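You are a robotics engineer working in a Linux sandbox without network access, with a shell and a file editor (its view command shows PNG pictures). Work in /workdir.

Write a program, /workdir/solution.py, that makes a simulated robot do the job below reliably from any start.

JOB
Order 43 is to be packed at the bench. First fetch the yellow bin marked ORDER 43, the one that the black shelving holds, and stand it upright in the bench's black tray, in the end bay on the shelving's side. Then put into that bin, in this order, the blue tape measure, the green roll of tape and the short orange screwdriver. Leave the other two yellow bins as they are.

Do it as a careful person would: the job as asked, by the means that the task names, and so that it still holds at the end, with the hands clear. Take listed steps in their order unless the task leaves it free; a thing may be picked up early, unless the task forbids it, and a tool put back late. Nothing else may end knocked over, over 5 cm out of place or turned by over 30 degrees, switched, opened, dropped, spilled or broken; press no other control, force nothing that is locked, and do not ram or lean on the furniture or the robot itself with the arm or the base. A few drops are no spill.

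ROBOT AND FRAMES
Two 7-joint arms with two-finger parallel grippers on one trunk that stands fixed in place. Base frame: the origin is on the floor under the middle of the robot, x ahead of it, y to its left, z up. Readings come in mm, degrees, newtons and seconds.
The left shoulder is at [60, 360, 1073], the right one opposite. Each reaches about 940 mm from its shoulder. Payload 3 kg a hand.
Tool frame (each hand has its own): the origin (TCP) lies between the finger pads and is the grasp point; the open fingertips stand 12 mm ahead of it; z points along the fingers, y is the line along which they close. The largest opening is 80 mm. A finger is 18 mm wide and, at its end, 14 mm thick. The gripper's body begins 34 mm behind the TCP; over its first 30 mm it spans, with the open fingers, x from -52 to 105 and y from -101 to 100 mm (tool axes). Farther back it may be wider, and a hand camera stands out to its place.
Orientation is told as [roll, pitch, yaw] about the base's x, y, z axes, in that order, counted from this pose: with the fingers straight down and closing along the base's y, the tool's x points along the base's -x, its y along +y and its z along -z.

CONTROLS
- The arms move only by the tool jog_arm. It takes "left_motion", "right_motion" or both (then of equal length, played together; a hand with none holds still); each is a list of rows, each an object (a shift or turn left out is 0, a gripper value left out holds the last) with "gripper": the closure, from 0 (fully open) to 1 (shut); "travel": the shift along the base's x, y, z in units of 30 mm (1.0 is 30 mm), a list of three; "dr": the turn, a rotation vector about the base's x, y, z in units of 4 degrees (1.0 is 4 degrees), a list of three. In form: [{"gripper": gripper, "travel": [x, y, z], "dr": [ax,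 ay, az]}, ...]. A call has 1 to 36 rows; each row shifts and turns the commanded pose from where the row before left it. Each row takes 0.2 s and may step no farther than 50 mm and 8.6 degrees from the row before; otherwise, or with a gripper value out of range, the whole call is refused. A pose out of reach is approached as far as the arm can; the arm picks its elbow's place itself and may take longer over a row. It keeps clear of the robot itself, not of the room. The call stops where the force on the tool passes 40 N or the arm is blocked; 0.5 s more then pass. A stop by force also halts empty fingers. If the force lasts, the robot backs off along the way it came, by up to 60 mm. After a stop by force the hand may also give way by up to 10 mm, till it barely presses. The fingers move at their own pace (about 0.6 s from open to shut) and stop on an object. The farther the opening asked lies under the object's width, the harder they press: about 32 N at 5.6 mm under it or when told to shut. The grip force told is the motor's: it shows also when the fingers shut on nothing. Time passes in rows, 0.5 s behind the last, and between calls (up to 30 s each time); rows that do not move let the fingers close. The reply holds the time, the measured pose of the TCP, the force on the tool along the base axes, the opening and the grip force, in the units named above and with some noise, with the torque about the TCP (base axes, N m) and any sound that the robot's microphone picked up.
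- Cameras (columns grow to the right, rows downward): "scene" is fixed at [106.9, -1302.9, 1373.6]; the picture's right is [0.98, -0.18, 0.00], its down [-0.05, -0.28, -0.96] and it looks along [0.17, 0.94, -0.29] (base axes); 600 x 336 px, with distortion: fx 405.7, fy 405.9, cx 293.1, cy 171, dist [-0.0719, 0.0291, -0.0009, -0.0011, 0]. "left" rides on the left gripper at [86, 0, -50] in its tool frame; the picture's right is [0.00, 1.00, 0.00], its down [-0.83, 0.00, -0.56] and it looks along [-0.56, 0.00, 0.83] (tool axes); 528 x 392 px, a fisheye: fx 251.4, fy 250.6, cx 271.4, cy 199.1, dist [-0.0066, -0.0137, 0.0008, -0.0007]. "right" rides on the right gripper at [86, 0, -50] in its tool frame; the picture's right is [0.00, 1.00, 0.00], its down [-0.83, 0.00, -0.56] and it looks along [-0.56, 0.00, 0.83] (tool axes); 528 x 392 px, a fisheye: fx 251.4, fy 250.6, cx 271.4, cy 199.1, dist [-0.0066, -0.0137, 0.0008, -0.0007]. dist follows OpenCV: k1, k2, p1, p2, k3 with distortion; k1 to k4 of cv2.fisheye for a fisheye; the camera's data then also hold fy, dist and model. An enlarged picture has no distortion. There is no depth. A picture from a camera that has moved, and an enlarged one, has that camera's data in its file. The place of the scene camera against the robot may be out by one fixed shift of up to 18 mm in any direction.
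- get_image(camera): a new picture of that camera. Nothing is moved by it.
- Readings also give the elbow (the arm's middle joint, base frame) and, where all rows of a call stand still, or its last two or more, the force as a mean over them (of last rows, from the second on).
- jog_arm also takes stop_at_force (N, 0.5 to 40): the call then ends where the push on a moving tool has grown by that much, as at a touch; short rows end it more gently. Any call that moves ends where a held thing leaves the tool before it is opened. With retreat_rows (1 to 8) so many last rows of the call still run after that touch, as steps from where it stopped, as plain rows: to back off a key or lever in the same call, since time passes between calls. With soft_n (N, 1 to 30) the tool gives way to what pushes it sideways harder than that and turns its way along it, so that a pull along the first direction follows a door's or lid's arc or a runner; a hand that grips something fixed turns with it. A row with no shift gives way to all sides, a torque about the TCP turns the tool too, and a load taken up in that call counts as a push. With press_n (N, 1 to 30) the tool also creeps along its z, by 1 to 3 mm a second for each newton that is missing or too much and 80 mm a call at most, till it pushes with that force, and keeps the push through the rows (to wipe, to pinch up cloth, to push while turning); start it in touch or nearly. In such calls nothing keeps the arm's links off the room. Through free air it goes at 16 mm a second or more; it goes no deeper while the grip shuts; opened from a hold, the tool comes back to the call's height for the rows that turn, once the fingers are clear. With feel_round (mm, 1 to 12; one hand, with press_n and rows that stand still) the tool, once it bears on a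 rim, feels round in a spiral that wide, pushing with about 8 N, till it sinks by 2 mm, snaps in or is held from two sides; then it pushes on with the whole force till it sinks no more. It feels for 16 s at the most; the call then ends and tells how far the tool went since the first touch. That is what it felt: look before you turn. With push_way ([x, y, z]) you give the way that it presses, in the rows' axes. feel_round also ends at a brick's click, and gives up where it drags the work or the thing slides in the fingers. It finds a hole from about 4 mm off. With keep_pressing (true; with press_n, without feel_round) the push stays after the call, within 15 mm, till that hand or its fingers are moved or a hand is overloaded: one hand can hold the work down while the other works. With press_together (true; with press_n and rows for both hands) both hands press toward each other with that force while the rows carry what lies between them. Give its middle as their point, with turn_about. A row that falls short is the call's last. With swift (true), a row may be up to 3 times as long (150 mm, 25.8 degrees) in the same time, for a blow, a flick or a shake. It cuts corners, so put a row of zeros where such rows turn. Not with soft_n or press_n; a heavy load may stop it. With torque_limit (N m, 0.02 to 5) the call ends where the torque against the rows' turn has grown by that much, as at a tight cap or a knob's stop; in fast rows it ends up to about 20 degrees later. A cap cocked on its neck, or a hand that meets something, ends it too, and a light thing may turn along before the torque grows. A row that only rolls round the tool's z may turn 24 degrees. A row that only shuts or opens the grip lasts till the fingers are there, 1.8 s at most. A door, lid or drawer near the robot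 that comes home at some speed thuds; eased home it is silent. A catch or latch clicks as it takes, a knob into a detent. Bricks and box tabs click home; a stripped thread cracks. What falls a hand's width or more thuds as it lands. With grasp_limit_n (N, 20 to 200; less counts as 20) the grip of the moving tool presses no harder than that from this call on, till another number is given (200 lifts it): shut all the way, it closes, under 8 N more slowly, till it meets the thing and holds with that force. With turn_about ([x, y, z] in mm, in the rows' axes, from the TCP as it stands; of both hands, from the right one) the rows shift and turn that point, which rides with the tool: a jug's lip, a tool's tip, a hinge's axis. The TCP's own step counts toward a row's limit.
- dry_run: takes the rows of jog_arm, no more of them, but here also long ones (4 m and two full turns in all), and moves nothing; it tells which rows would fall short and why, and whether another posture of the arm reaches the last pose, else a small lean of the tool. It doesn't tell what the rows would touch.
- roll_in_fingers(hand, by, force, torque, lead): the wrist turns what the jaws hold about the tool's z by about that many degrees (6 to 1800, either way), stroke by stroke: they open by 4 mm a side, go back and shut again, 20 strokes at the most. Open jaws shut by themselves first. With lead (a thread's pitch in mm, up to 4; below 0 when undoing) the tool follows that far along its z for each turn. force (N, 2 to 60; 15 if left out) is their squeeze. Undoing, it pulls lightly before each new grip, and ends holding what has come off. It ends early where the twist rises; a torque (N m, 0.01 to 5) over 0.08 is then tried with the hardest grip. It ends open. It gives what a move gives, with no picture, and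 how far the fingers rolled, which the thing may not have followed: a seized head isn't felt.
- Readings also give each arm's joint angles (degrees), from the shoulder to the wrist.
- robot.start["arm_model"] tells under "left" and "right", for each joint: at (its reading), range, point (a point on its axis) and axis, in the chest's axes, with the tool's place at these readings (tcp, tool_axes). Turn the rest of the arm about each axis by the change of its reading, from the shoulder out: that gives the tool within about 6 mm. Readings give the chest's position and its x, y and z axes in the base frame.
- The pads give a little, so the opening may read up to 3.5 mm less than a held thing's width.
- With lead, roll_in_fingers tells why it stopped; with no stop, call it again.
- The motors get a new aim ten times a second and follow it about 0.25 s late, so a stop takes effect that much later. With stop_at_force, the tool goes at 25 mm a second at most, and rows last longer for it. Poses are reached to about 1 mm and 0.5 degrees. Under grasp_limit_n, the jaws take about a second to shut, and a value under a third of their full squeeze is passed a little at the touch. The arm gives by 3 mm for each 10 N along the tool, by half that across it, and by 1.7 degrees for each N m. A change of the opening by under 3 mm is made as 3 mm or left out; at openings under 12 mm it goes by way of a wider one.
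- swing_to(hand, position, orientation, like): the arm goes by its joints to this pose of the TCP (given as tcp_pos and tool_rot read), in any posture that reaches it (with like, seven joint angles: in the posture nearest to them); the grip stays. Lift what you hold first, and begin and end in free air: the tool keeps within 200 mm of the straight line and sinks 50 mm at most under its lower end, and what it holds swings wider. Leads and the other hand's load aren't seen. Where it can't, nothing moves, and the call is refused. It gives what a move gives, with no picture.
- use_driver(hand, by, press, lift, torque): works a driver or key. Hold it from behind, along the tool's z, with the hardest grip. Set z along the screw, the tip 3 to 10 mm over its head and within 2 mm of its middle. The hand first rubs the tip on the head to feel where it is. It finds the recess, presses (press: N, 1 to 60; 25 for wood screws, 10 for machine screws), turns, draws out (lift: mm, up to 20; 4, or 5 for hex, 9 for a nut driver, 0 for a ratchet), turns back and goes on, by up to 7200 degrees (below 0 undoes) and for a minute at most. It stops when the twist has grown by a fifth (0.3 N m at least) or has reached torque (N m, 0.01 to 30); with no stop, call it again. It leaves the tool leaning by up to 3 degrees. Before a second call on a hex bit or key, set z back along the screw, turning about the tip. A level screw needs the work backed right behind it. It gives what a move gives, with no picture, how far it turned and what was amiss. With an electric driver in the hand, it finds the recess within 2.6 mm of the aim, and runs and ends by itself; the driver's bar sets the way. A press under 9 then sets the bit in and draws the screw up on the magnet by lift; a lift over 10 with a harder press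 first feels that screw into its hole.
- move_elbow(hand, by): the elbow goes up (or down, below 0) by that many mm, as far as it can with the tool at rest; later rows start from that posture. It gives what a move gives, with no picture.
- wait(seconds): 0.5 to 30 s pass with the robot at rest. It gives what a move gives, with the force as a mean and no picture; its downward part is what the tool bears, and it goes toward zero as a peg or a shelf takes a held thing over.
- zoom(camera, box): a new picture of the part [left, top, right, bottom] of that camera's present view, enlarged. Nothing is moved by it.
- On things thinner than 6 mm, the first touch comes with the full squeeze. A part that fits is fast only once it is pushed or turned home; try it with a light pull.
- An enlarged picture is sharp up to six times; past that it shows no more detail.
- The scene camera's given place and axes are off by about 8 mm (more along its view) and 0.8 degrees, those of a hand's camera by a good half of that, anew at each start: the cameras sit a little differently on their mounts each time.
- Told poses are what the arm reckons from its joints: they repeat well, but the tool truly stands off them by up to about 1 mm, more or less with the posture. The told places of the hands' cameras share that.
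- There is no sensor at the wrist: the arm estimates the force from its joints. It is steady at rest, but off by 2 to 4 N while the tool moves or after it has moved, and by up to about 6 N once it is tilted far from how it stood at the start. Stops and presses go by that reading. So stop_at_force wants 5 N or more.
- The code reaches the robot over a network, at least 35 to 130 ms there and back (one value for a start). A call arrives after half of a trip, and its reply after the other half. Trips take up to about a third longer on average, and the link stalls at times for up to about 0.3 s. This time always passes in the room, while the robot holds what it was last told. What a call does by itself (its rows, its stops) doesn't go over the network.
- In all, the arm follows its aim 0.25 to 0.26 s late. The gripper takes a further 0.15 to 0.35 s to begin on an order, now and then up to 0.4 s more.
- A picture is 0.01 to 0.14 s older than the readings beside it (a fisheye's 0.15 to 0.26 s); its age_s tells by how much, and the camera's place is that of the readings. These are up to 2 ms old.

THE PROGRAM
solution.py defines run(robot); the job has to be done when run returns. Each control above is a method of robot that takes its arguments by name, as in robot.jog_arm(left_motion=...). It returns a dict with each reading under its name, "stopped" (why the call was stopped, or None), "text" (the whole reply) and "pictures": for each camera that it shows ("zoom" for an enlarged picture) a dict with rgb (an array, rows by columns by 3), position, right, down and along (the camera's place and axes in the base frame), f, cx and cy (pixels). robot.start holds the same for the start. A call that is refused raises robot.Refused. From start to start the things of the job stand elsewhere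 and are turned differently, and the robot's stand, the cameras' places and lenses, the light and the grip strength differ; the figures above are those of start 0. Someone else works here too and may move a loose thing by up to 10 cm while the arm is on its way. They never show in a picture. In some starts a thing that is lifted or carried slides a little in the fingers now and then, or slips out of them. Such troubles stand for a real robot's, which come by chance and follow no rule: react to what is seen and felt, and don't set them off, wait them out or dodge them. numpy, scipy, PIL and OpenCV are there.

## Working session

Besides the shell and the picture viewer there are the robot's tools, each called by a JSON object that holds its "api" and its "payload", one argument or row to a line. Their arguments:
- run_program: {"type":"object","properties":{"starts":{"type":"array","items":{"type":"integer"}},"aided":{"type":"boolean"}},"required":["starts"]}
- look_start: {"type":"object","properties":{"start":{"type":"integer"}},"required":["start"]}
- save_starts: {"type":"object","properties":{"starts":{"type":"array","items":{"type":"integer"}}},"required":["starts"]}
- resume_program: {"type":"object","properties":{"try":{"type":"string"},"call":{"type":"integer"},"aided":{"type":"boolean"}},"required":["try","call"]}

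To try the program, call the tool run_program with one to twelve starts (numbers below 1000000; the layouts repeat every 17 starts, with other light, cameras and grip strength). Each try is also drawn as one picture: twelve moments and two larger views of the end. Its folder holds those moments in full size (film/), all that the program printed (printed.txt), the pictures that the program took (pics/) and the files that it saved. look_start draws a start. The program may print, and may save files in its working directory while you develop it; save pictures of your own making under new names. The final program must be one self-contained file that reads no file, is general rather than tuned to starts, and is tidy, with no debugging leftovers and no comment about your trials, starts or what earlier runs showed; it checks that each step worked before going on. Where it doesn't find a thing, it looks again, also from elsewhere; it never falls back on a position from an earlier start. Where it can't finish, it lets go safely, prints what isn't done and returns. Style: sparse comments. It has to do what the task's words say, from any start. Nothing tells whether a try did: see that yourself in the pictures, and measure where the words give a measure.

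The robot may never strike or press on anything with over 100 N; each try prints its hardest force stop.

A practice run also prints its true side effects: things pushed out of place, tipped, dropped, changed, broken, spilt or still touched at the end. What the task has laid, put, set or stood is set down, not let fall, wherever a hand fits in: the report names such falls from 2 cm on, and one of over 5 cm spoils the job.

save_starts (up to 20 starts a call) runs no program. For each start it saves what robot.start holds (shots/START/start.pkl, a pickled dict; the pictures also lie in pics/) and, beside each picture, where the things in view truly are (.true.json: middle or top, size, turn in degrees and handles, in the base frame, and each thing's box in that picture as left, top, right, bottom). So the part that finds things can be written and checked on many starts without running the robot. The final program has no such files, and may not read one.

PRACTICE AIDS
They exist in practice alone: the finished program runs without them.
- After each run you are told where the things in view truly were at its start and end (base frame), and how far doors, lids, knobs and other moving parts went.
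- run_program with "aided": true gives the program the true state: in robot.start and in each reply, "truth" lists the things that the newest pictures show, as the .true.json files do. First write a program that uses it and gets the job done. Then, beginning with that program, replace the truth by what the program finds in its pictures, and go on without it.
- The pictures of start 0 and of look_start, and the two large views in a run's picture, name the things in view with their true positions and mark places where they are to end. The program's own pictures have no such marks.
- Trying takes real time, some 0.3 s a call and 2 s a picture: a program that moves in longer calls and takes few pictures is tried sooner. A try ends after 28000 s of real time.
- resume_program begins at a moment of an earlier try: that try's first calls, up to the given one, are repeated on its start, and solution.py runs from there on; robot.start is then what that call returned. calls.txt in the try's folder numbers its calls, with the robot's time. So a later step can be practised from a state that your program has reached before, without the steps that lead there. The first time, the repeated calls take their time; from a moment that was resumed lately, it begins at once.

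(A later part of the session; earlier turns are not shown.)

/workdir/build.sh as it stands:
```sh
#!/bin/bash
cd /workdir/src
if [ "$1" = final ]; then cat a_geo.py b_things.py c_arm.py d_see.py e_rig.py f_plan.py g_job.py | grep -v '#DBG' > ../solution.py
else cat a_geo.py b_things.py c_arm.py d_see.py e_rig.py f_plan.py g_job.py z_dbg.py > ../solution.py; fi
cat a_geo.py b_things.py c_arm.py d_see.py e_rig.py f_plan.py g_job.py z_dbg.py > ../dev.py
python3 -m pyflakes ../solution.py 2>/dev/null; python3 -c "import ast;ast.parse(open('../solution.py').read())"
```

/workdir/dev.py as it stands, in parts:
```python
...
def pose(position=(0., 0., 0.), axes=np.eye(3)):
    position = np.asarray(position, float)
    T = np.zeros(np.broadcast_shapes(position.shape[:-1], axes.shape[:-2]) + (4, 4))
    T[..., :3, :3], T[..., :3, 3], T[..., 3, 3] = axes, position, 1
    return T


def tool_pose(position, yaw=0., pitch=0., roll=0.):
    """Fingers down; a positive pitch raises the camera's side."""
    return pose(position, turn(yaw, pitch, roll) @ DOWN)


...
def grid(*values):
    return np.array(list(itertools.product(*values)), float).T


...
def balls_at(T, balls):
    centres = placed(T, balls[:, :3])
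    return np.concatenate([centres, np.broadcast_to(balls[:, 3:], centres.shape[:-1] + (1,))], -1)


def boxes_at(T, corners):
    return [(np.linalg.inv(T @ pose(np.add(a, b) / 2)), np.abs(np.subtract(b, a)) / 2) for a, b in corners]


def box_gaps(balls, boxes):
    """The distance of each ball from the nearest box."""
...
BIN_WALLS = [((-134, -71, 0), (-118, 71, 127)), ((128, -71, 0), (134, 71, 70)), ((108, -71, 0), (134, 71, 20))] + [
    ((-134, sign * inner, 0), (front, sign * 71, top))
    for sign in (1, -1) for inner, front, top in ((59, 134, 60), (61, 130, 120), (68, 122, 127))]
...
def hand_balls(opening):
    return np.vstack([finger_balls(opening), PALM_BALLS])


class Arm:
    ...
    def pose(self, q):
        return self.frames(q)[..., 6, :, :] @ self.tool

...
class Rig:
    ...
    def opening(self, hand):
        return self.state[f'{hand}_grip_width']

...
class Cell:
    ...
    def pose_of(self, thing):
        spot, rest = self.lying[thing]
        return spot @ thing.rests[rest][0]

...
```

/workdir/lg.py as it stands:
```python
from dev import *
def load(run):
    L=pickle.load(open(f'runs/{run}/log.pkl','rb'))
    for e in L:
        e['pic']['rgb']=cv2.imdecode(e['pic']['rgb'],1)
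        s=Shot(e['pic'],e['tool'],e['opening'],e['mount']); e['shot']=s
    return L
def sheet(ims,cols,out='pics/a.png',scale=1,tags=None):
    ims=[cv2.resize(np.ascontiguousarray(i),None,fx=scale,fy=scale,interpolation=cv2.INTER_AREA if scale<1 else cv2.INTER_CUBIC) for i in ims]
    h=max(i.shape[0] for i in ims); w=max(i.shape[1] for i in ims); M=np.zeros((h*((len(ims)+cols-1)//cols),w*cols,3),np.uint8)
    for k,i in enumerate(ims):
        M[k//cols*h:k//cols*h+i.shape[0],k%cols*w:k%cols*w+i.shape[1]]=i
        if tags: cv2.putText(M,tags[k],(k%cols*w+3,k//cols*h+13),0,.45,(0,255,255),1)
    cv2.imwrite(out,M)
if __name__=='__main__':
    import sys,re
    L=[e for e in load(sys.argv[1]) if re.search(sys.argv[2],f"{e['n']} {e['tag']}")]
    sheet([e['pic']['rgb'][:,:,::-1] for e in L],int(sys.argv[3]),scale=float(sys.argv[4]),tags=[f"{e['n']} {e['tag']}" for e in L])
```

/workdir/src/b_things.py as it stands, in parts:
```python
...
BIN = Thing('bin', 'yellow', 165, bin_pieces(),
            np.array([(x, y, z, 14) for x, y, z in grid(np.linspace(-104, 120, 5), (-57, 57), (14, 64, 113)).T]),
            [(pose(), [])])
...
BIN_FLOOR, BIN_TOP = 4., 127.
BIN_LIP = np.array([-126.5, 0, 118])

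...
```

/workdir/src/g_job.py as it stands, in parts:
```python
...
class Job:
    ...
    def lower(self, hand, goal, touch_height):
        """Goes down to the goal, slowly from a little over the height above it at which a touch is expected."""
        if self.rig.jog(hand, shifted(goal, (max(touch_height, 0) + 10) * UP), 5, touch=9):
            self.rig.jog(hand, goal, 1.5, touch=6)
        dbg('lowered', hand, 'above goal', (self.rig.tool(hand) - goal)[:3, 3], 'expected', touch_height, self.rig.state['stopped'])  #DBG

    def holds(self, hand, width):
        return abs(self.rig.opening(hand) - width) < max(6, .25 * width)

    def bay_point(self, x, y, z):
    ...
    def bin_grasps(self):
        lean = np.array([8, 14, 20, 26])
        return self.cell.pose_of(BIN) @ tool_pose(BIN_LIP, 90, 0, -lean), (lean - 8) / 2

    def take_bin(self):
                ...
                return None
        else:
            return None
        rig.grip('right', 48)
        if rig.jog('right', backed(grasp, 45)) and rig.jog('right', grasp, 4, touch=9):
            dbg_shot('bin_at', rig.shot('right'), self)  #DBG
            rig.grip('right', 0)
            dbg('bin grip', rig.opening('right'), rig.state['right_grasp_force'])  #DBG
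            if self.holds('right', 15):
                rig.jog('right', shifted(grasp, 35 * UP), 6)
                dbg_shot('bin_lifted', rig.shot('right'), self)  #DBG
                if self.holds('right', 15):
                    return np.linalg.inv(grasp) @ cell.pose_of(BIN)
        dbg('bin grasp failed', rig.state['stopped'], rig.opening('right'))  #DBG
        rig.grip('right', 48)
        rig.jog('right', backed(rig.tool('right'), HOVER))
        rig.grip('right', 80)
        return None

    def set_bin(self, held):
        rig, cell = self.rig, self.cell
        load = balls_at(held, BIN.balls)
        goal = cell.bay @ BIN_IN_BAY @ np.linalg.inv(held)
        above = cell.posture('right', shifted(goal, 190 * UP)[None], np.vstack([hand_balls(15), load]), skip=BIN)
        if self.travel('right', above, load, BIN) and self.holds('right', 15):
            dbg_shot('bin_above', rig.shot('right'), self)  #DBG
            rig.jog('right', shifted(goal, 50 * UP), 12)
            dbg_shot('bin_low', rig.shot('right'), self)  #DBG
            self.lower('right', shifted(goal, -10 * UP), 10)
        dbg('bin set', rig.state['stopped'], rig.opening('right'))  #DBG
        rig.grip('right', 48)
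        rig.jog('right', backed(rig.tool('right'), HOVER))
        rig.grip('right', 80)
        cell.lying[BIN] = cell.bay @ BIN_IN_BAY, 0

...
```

View /workdir/runs/011_start4/film.png

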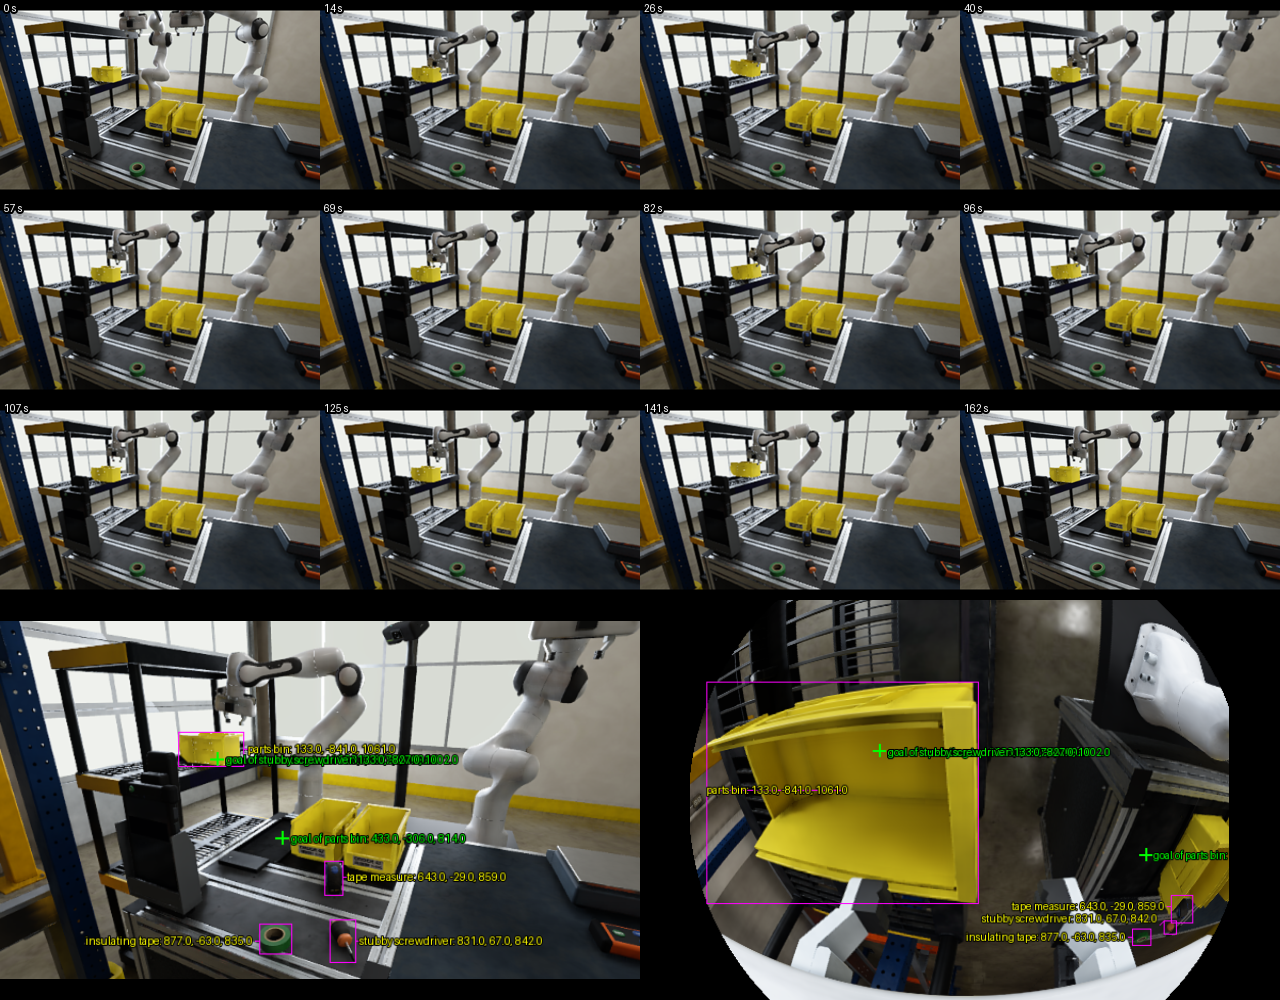

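```bash
cd /workdir; python3 - <<'E'
import re
p='src/b_things.py'; s=open(p).read()
s=s.replace("BIN_LIP = np.array([-126.5, 0, 118])","BIN_GRIP = np.array([-120., 0., 100.])      # on the back wall, under its lip\nBIN_HELD = np.linalg.inv(tool_pose(BIN_GRIP + [-1, 0, 1], 90, 0, -2))")
open(p,'w').write(s)
p='src/g_job.py'; s=open(p).read()
s=s.replace("""        lean = np.array([8, 14, 20, 26])
        return self.cell.pose_of(BIN) @ tool_pose(BIN_LIP, 90, 0, -lean), (lean - 8) / 2""","""        lean = np.array([8, 12, 16, 20, 26])
        return self.cell.pose_of(BIN) @ tool_pose(BIN_GRIP, 90, 0, -lean), (lean - 8) / 2""")
s=s.replace("self.holds('right', 15)","self.holds_bin()")
s=s.replace("""    def holds(self, hand, width):
        return abs(self.rig.opening(hand) - width) < max(6, .25 * width)
""","""    def holds_bin(self):
        return 1.2 < self.rig.opening('right') < 7
""")
s=s.replace("return np.linalg.inv(grasp) @ cell.pose_of(BIN)","return BIN_HELD")
s=s.replace("hand_balls(15), load","hand_balls(3), load")
open(p,'w').write(s)
E
./build.sh
```

```text
(no output)
```

{"api": "run_program", "payload": {
  "starts": [14],
  "aided": true
}}

```text
start 14: the program ran to its end; ended at 256 s after 162 calls; force stops 0; side effects: insulating tape was let fall 3 cm into its place; picture: runs/012_start14/film.png
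truly, at the start (base frame, mm): parts bin middle [120.0, -833.0, 1061.0], turned -179.0 degrees; right tray bay top [433.0, -306.0, 814.0], turned -90.0 degrees; tape measure middle [755.0, -7.0, 859.0], turned 28.0 degrees; yellow bin top [120.0, -819.0, 1002.0], turned -179.0 degrees; insulating tape middle [868.0, -71.0, 835.0], turned -98.0 degrees; stubby screwdriver middle [747.0, -80.0, 842.0], turned -6.0 degrees
truly, at the end (base frame, mm): parts bin middle [445.0, -304.0, 877.0], turned 90.0 degrees; right tray bay top [433.0, -306.0, 814.0], turned -90.0 degrees; tape measure middle [371.0, -319.0, 851.0], turned -90.0 degrees; yellow bin top [458.0, -304.0, 818.0], turned 90.0 degrees; insulating tape middle [454.0, -330.0, 827.0], turned -23.0 degrees; stubby screwdriver middle [453.0, -316.0, 850.0], turned 97.0 degrees; tare key middle [273.0, 550.0, 869.0], slid to -0.0 (shut 0.0, open 2.0)
truly, parts that move: clamp lever turns from 0 (shut) to 75 (open) degrees: 0 at the start, 0 to 0 on the way, 0 at the end; tablet holder slides from 0 (shut) to 60 (open) mm: -0 at the start, -0 to -0 on the way, -0 at the end; tare key slides from 0 (shut) to 2 (open) mm: -0 at the start, -0 to -0 on the way, -0 at the end
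] seen screwdriver [747.5 -81.3 826. ] -6.8 rest 0 fit 0.89 err [ 0.5 -1.3] -0.8 tilt 0
[201s c124] pick screwdriver right True cost 0.12 [721.7 -78.2 845. ] [-6.8  5.   0. ] [18.3 42.8  5.6 74.4 -1.5 67.3 30. ]
[204s c127]   near screwdriver true (747.00 -80.00 842.00) -6.00 tilt 0 foot 826.00 in tool [-25.7   0.8  56.2] w 79.70
[208s c129]   at screwdriver true (747.00 -80.00 842.00) -6.00 tilt 0 foot 826.00 in tool [-24.6   1.8   0.8] w 79.70
[210s c130] grip 35.40 23.40
[212s c132]   lifted screwdriver true (749.00 -81.00 882.00) -6.00 tilt 0 foot 865.00 in tool [-25.    1.4   0.4] w 35.40
[212s c133] >> swing_to stopped (right hand): the held thing left the tool; the commanded pose is now the measured one
[214s c133] lost stopped (right hand): the held thing left the tool; the commanded pose is now the measured one 0.00
[217s c136] seen screwdriver [765.1 -75.2 826. ] 13.5 rest 0 fit 0.85 err [-0.9 -1.2] -1.5 tilt 0
[217s c136] pick screwdriver right True cost 1.59 [739.8 -81.3 845. ] [13.5  0.   0. ] [20.1 41.5  3.  77.4 -2.3 61.1  9.9]
[219s c138] seen screwdriver [766.2 -74.6 826. ] 13.5 rest 0 fit 0.90 err [ 0.2 -0.6] -1.5 tilt 0
[219s c138] pick screwdriver right True cost 0.20 [740.9 -80.7 845. ] [13.5  0.   0. ] [20.2 41.8  2.9 77.  -2.2 61.3  9.9]
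[221s c141]   near screwdriver true (766.00 -74.00 842.00) 15.00 tilt 0 foot 826.00 in tool [-26.    0.9  57.5] w 79.70
[226s c143]   at screwdriver true (766.00 -74.00 842.00) 15.00 tilt 0 foot 826.00 in tool [-26.    0.9   2.7] w 79.70
[228s c144] grip 35.00 22.60
[230s c146]   lifted screwdriver true (766.00 -73.00 883.00) 14.00 tilt 1 foot 866.00 in tool [-26.4   1.8   1.5] w 35.00
[235s c150]   above screwdriver true (453.00 -311.00 996.00) 89.00 tilt 25 foot 961.00 in tool [-26.9   0.6   2. ] w 35.00
[235s c150] drop [[-9. 30. 48.]] [89.4 25.   0. ] -0.88
[242s c153] >> jog_arm stopped in row 7 (right hand): TOUCH; 
[244s c153] lowered right above goal [ 0.4 -0.2  2.5] expected -0.88 stopped in row 7 (right hand): the force on the tool changed by as much as was asked; the commanded pose now lies on the row's line, as far along as the tool got
[244s c154]   down screwdriver true (454.00 -310.00 852.00) 89.00 tilt 25 foot 817.00 in tool [-27.4  -0.1   1. ] w 35.00
[246s c156]   let screwdriver true (453.00 -316.00 850.00) 97.00 tilt 7 foot 828.00 in tool [-22.7   0.8   5.4] w 47.10
[252s c160] seen bin [ 444.6 -304.6  814. ] 179.3 rest 0 fit 1.00 err [-0.4 -0.6] -0.7 tilt 0
[256s c162] cpu 14.32
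```

```bash
cd /workdir; sed -i "s/self.rig.state\['stopped'\])  #DBG/str(self.rig.state['stopped'])[:40])  #DBG/; s/rig.state\['stopped'\], rig.opening/str(rig.state['stopped'])[:60], rig.opening/" src/g_job.py; cut -c1-190 runs/012_start14/printed.txt | head -62
```

```text
[11s c5] pair [420.3 -44.8 814. ] 0.21 0.96
[23s c14] mount right [-2.4  4.   8.6  0.5 -0.3  0.4] 0.98
[30s c17] bay [ 434.7 -305.7    0. ] (([ 419.7 -133.7  814. ] 0.16) ([422.7  33.3 814. ] -0.14))
[36s c21] seen bin [ 119.9 -833.2  998. ] -89.7 rest 0 fit 0.97 err [-0.1 -0.2] -0.7 tilt 0
[42s c24] seen bin [ 119.6 -832.2  998. ] -90.0 rest 0 fit 0.98 err [-0.4  0.8] -1.0 tilt 0
[48s c28]   bin_at true (120.00 -833.00 1061.00) -179.00 tilt 0 foot 998.00 in tool [  -1.1 -109.9   61.7] w 47.90
[50s c29] bin grip 2.90 23.00
[51s c31]   bin_lifted true (119.00 -837.00 1117.00) -180.00 tilt 10 foot 1031.00 in tool [   0.6 -118.9   42.2] w 2.90
[58s c35]   bin_above true (445.00 -304.00 1066.00) 90.00 tilt 1 foot 1001.00 in tool [   1.5 -119.5   42.7] w 2.90
[61s c37]   bin_low true (444.00 -304.00 928.00) 90.00 tilt 1 foot 862.00 in tool [   1.9 -120.3   41.9] w 2.90
[64s c39] >> jog_arm stopped in row 11 (right hand): TOUCH; 
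[67s c39] lowered right above goal [ 0.3 -0.1  9.8] expected 10 stopped in row 11 (right hand): the force on the tool changed by as much as was asked; the commanded pose now lies on the row'
[67s c39] bin set stopped in row 11 (right hand): the force on the tool changed by as much as was asked; the commanded pose now lies on the row's line, as far along as the tool got 2.90
[78s c46] seen bin [ 446.2 -303.9  814. ] 179.4 rest 0 fit 1.15 err [1.2 0.1] -0.6 tilt 0
[85s c50] seen tape measure [760.   -7.2 826. ] 28.3 rest 0 fit 0.52 err [ 5.  -0.2] 0.3 tilt 1
[85s c50] seen roll of tape [867.9 -72.2 826. ] 10.9 rest 0 fit 0.84 err [-0.1 -1.2] 0.0 tilt 0
[85s c50] seen screwdriver [746.8 -80.4 826. ] -6.5 rest 0 fit 0.82 err [-0.2 -0.4] -0.5 tilt 0
[85s c50] pick tape measure right True cost 3.00 [760.   -7.2 878. ] [-151.7   15.     0. ] [  27.8   36.4   -1.4   86.     1.8   42.6 -182.8]
[94s c54] seen tape measure [757.6  -9.7 826. ] 27.4 rest 0 fit 0.83 err [ 2.6 -2.7] -0.6 tilt 1
[94s c54] pick tape measure right True cost 0.17 [757.6  -9.7 878. ] [-152.6   15.     0. ] [  27.2   35.8   -0.7   87.1    0.9   42.2 -181.3]
[97s c57]   near tape measure true (755.00 -7.00 859.00) 28.00 tilt 1 foot 826.00 in tool [-6.3 -3.9 73.3] w 79.60
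[101s c59]   at tape measure true (755.00 -7.00 859.00) 28.00 tilt 1 foot 826.00 in tool [-6.4 -3.3 17.7] w 79.60
[104s c60] grip 32.10 22.70
[106s c62]   lifted tape measure true (752.00 -10.00 898.00) 28.00 tilt 1 foot 864.00 in tool [-6.3 -2.2 17.4] w 32.00
[114s c68]   above tape measure true (371.00 -319.00 999.00) -91.00 tilt 0 foot 965.00 in tool [-6.6 -0.2 17.6] w 32.00
[114s c68] drop [[75. 18. 50.]] [89.4 15.   0. ] 5.82
[121s c71] >> jog_arm stopped in row 11 (right hand): TOUCH; 
[124s c71] lowered right above goal [ 0.4 -0.6  6.4] expected 5.82 stopped in row 11 (right hand): the force on the tool changed by as much as was asked; the commanded pose now lies on the r
[124s c72]   down tape measure true (371.00 -319.00 852.00) -90.00 tilt 0 foot 818.00 in tool [-7.2  0.5 17.1] w 32.00
[126s c74]   let tape measure true (371.00 -319.00 851.00) -90.00 tilt 1 foot 818.00 in tool [-7.5  0.5 18.1] w 43.90
[132s c78] seen bin [ 445.4 -303.8  814. ] 179.4 rest 0 fit 1.04 err [0.4 0.2] -0.6 tilt 0
[132s c78] pick roll of tape right True cost 3.25 [867.9 -72.2 845. ] [-169.1   20.     0. ] [  18.    51.4    3.6   67.2   -8.7   41.9 -165.8]
[137s c81] seen roll of tape [870.3 -73.7 826. ] -23.8 rest 0 fit 0.84 err [ 2.3 -2.7] 0.0 tilt 0
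[137s c81] pick roll of tape right True cost 1.36 [870.3 -73.7 845. ] [-163.8   20.     0. ] [  18.7   51.6    1.5   66.9   -3.5   41.6 -174.6]
[140s c84]   near roll of tape true (868.00 -71.00 835.00) -98.00 tilt 0 foot 826.00 in tool [-4.2 -3.8 63.3] w 79.90
[145s c86]   at roll of tape true (868.00 -71.00 835.00) -98.00 tilt 0 foot 826.00 in tool [-5.4 -3.8  8. ] w 79.90
[146s c87] grip 61.00 22.90
[148s c89]   lifted roll of tape true (864.00 -75.00 875.00) -98.00 tilt 0 foot 865.00 in tool [-5.  -1.5  7.6] w 61.00
[148s c90] >> swing_to stopped (right hand): the held thing left the tool; the commanded pose is now the measured one
[150s c90] lost stopped (right hand): the held thing left the tool; the commanded pose is now the measured one 17.50
[159s c95] seen roll of tape [831.2 -70.1 826. ] -8.2 rest 0 fit 0.84 err [ 1.2 -1.1] 0.0 tilt 0
[159s c95] seen screwdriver [746.9 -80.7 826. ] -6.7 rest 0 fit 0.82 err [-0.1 -0.7] -0.7 tilt 0
[159s c95] pick roll of tape right True cost 2.86 [831.2 -70.1 845. ] [ 31.8 -10.    0. ] [ 21.2  52.8  -2.   60.4   4.3  57.  -13.7]
[162s c97] seen roll of tape [831.4 -69.9 826. ] 17.1 rest 0 fit 0.88 err [ 1.4 -0.9] 0.0 tilt 0
[162s c97] pick roll of tape right True cost 1.10 [831.4 -69.9 845. ] [ 27.1 -10.    0. ] [21.  52.7 -1.3 60.6  2.6 56.7 -8. ]
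[164s c100]   near roll of tape true (830.00 -69.00 835.00) -89.00 tilt 0 foot 826.00 in tool [ 2.3  1.5 65.2] w 80.10
[169s c102]   at roll of tape true (830.00 -69.00 835.00) -89.00 tilt 0 foot 826.00 in tool [2.5 2.4 8.4] w 80.10
[170s c103] grip 61.40 23.20
[172s c105]   lifted roll of tape true (828.00 -71.00 875.00) -88.00 tilt 0 foot 866.00 in tool [2.4 1.4 8.3] w 61.40
[180s c111]   above roll of tape true (453.00 -328.00 986.00) -20.00 tilt 24 foot 961.00 in tool [1.8 0.7 7.9] w 60.90
[180s c111] drop [[-9. 20. 46.]] [89.4 15.   0. ] -14.94
[189s c114] lowered right above goal [0.1 0.3 0.5] expected -14.94 None
[189s c115]   down roll of tape true (454.00 -328.00 853.00) -20.00 tilt 24 foot 828.00 in tool [2.3 0.3 8.4] w 60.90
[191s c117]   let roll of tape true (453.00 -332.00 827.00) -23.00 tilt 0 foot 818.00 in tool [-0.5  0.9 34.2] w 73.80
[197s c121] seen bin [ 444.5 -304.1  814. ] 179.4 rest 0 fit 1.02 err [-0.5 -0.1] -0.6 tilt 0
[197s c121] pick screwdriver right True cost 2.46 [721.  -77.6 845. ] [-6.7  5.   0. ] [18.3 42.8  5.6 74.6 -1.5 67.2 29.8]
[201s c124] seen screwdriver [747.5 -81.3 826. ] -6.8 rest 0 fit 0.89 err [ 0.5 -1.3] -0.8 tilt 0
[201s c124] pick screwdriver right True cost 0.12 [721.7 -78.2 845. ] [-6.8  5.   0. ] [18.3 42.8  5.6 74.4 -1.5 67.3 30. ]
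[204s c127]   near screwdriver true (747.00 -80.00 842.00) -6.00 tilt 0 foot 826.00 in tool [-25.7   0.8  56.2] w 79.70
[208s c129]   at screwdriver true (747.00 -80.00 842.00) -6.00 tilt 0 foot 826.00 in tool [-24.6   1.8   0.8] w 79.70
[210s c130] grip 35.40 23.40
[212s c132]   lifted screwdriver true (749.00 -81.00 882.00) -6.00 tilt 0 foot 865.00 in tool [-25.    1.4   0.4] w 35.40
```

View /workdir/runs/012_start14/film.png

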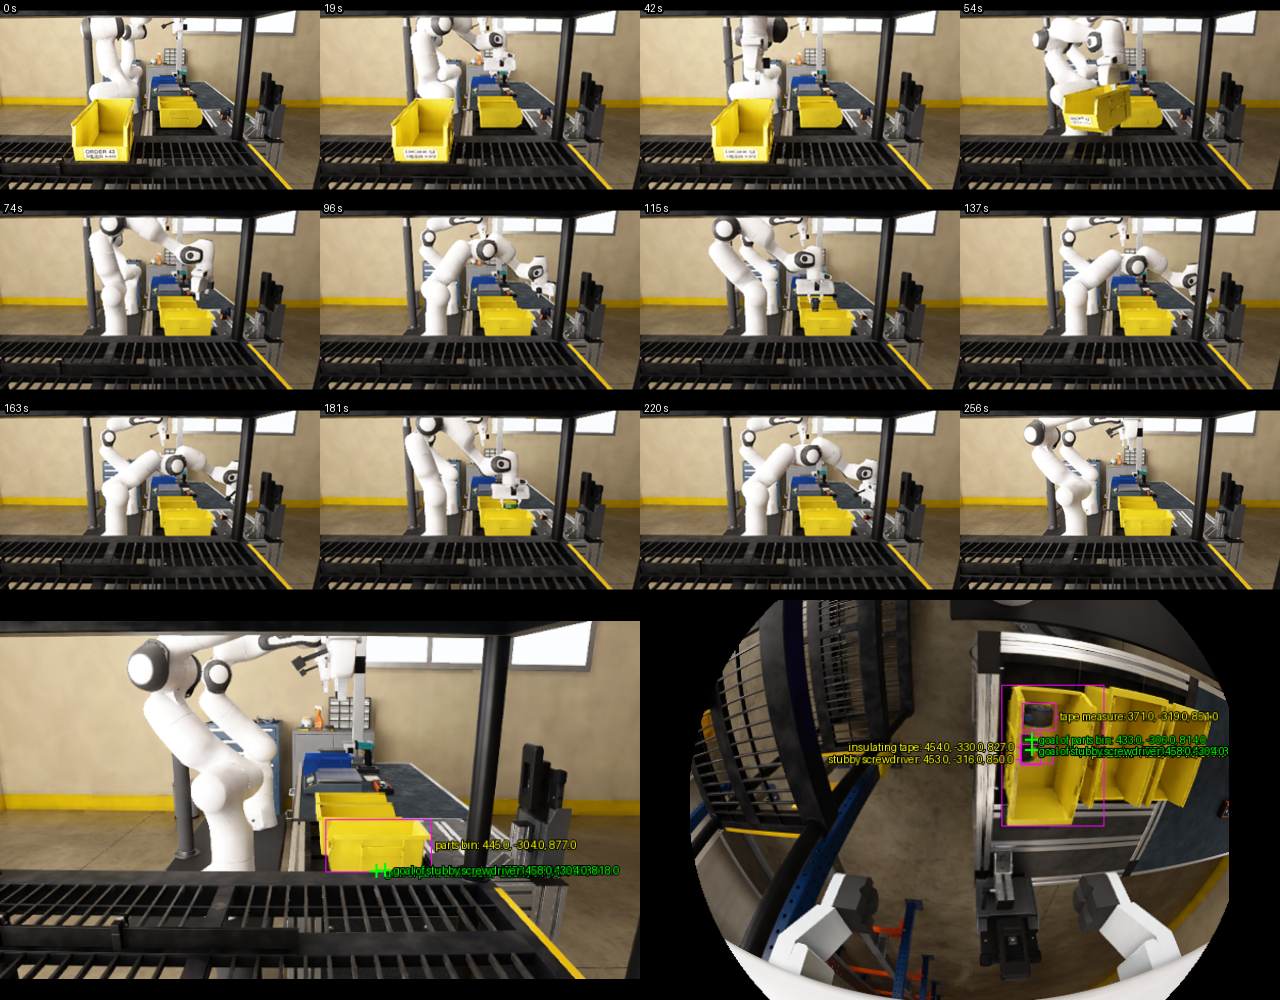

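```bash
cd /workdir; cat > t4.py <<'E'
from dev import *
walls=boxes_at(pose(),BIN_WALLS)
for f in (-9,30,75):
  print('slot',f)
  for yaw in (90,80,70):
    out=[]
    for pitch in range(0,51,5):
        aside,h=grid(np.arange(-50,50,1),np.arange(14,80,1))
        g=tool_pose(np.c_[np.full(len(h),f),-aside,h],yaw,pitch)
        room=box_gaps(balls_at(g,hand_balls(74)),walls).min(-1)
        r=[]
        for m in (2,5):
            ok=room>m
            if ok.any(): k=np.flatnonzero(ok)[h[ok].argmin()]; r.append((int(h[k]),int(aside[k])))
        out.append(f'{pitch}:{r}')
    print(yaw,' '.join(out).replace(', ',','))
E
python3 t4.py; python3 lg.py 012_start14 'down|let|above ' 3 0.8
```

```text
slot -9
90 0:[(43,34),(46,35)] 5:[(40,41),(44,41)] 10:[(40,41),(43,42)] 15:[(39,40),(42,41)] 20:[(37,40),(40,41)] 25:[(34,34),(38,33)] 30:[(32,43),(42,41)] 35:[(51,44),(57,41)] 40:[(65,44),(71,43)] 45:[(78,46)] 50:[]
80 0:[(48,25),(52,22)] 5:[(45,27),(50,22)] 10:[(43,27),(46,28)] 15:[(40,33),(44,27)] 20:[(38,24),(41,27)] 25:[(34,34),(37,34)] 30:[(40,37),(48,34)] 35:[(55,37),(63,34)] 40:[(70,36),(74,33)] 45:[] 50:[]
70 0:[(56,9),(73,6)] 5:[(51,13),(68,10)] 10:[(46,16),(64,13)] 15:[(54,19),(60,16)] 20:[(51,23),(57,19)] 25:[(49,25),(58,23)] 30:[(53,30),(65,27)] 35:[(67,30),(73,28)] 40:[(76,31)] 45:[] 50:[]
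slot 30
90 0:[(43,34),(46,35)] 5:[(40,41),(44,41)] 10:[(41,38),(44,38)] 15:[(42,18),(46,18)] 20:[(44,22),(47,24)] 25:[(47,24),(50,25)] 30:[(49,31),(52,32)] 35:[(52,43),(57,41)] 40:[(65,44),(71,43)] 45:[(78,46)] 50:[]
80 0:[(48,25),(52,22)] 5:[(45,27),(50,22)] 10:[(43,27),(46,28)] 15:[(43,17),(46,20)] 20:[(45,24),(48,26)] 25:[(47,25),(50,26)] 30:[(49,29),(52,31)] 35:[(55,37),(63,34)] 40:[(70,36),(74,33)] 45:[] 50:[]
70 0:[(56,9),(73,6)] 5:[(51,13),(68,10)] 10:[(46,16),(64,13)] 15:[(54,19),(60,16)] 20:[(51,23),(57,19)] 25:[(49,25),(58,23)] 30:[(53,30),(65,27)] 35:[(67,30),(73,28)] 40:[(76,31)] 45:[] 50:[]
slot 75
90 0:[(76,-41)] 5:[(76,-38)] 10:[(76,-33)] 15:[(76,-28)] 20:[(76,-23)] 25:[(76,21)] 30:[(76,25)] 35:[(76,29)] 40:[(76,32)] 45:[(78,46)] 50:[]
80 0:[(72,-2)] 5:[(73,-2)] 10:[(73,3)] 15:[(73,8)] 20:[(73,13)] 25:[(74,20)] 30:[(74,24)] 35:[(74,28)] 40:[(75,30)] 45:[] 50:[]
70 0:[(71,4)] 5:[(71,3)] 10:[(71,1)] 15:[(72,5)] 20:[(72,11)] 25:[(72,17)] 30:[(73,21),(79,24)] 35:[(73,24),(79,27)] 40:[(76,31)] 45:[] 50:[]
```

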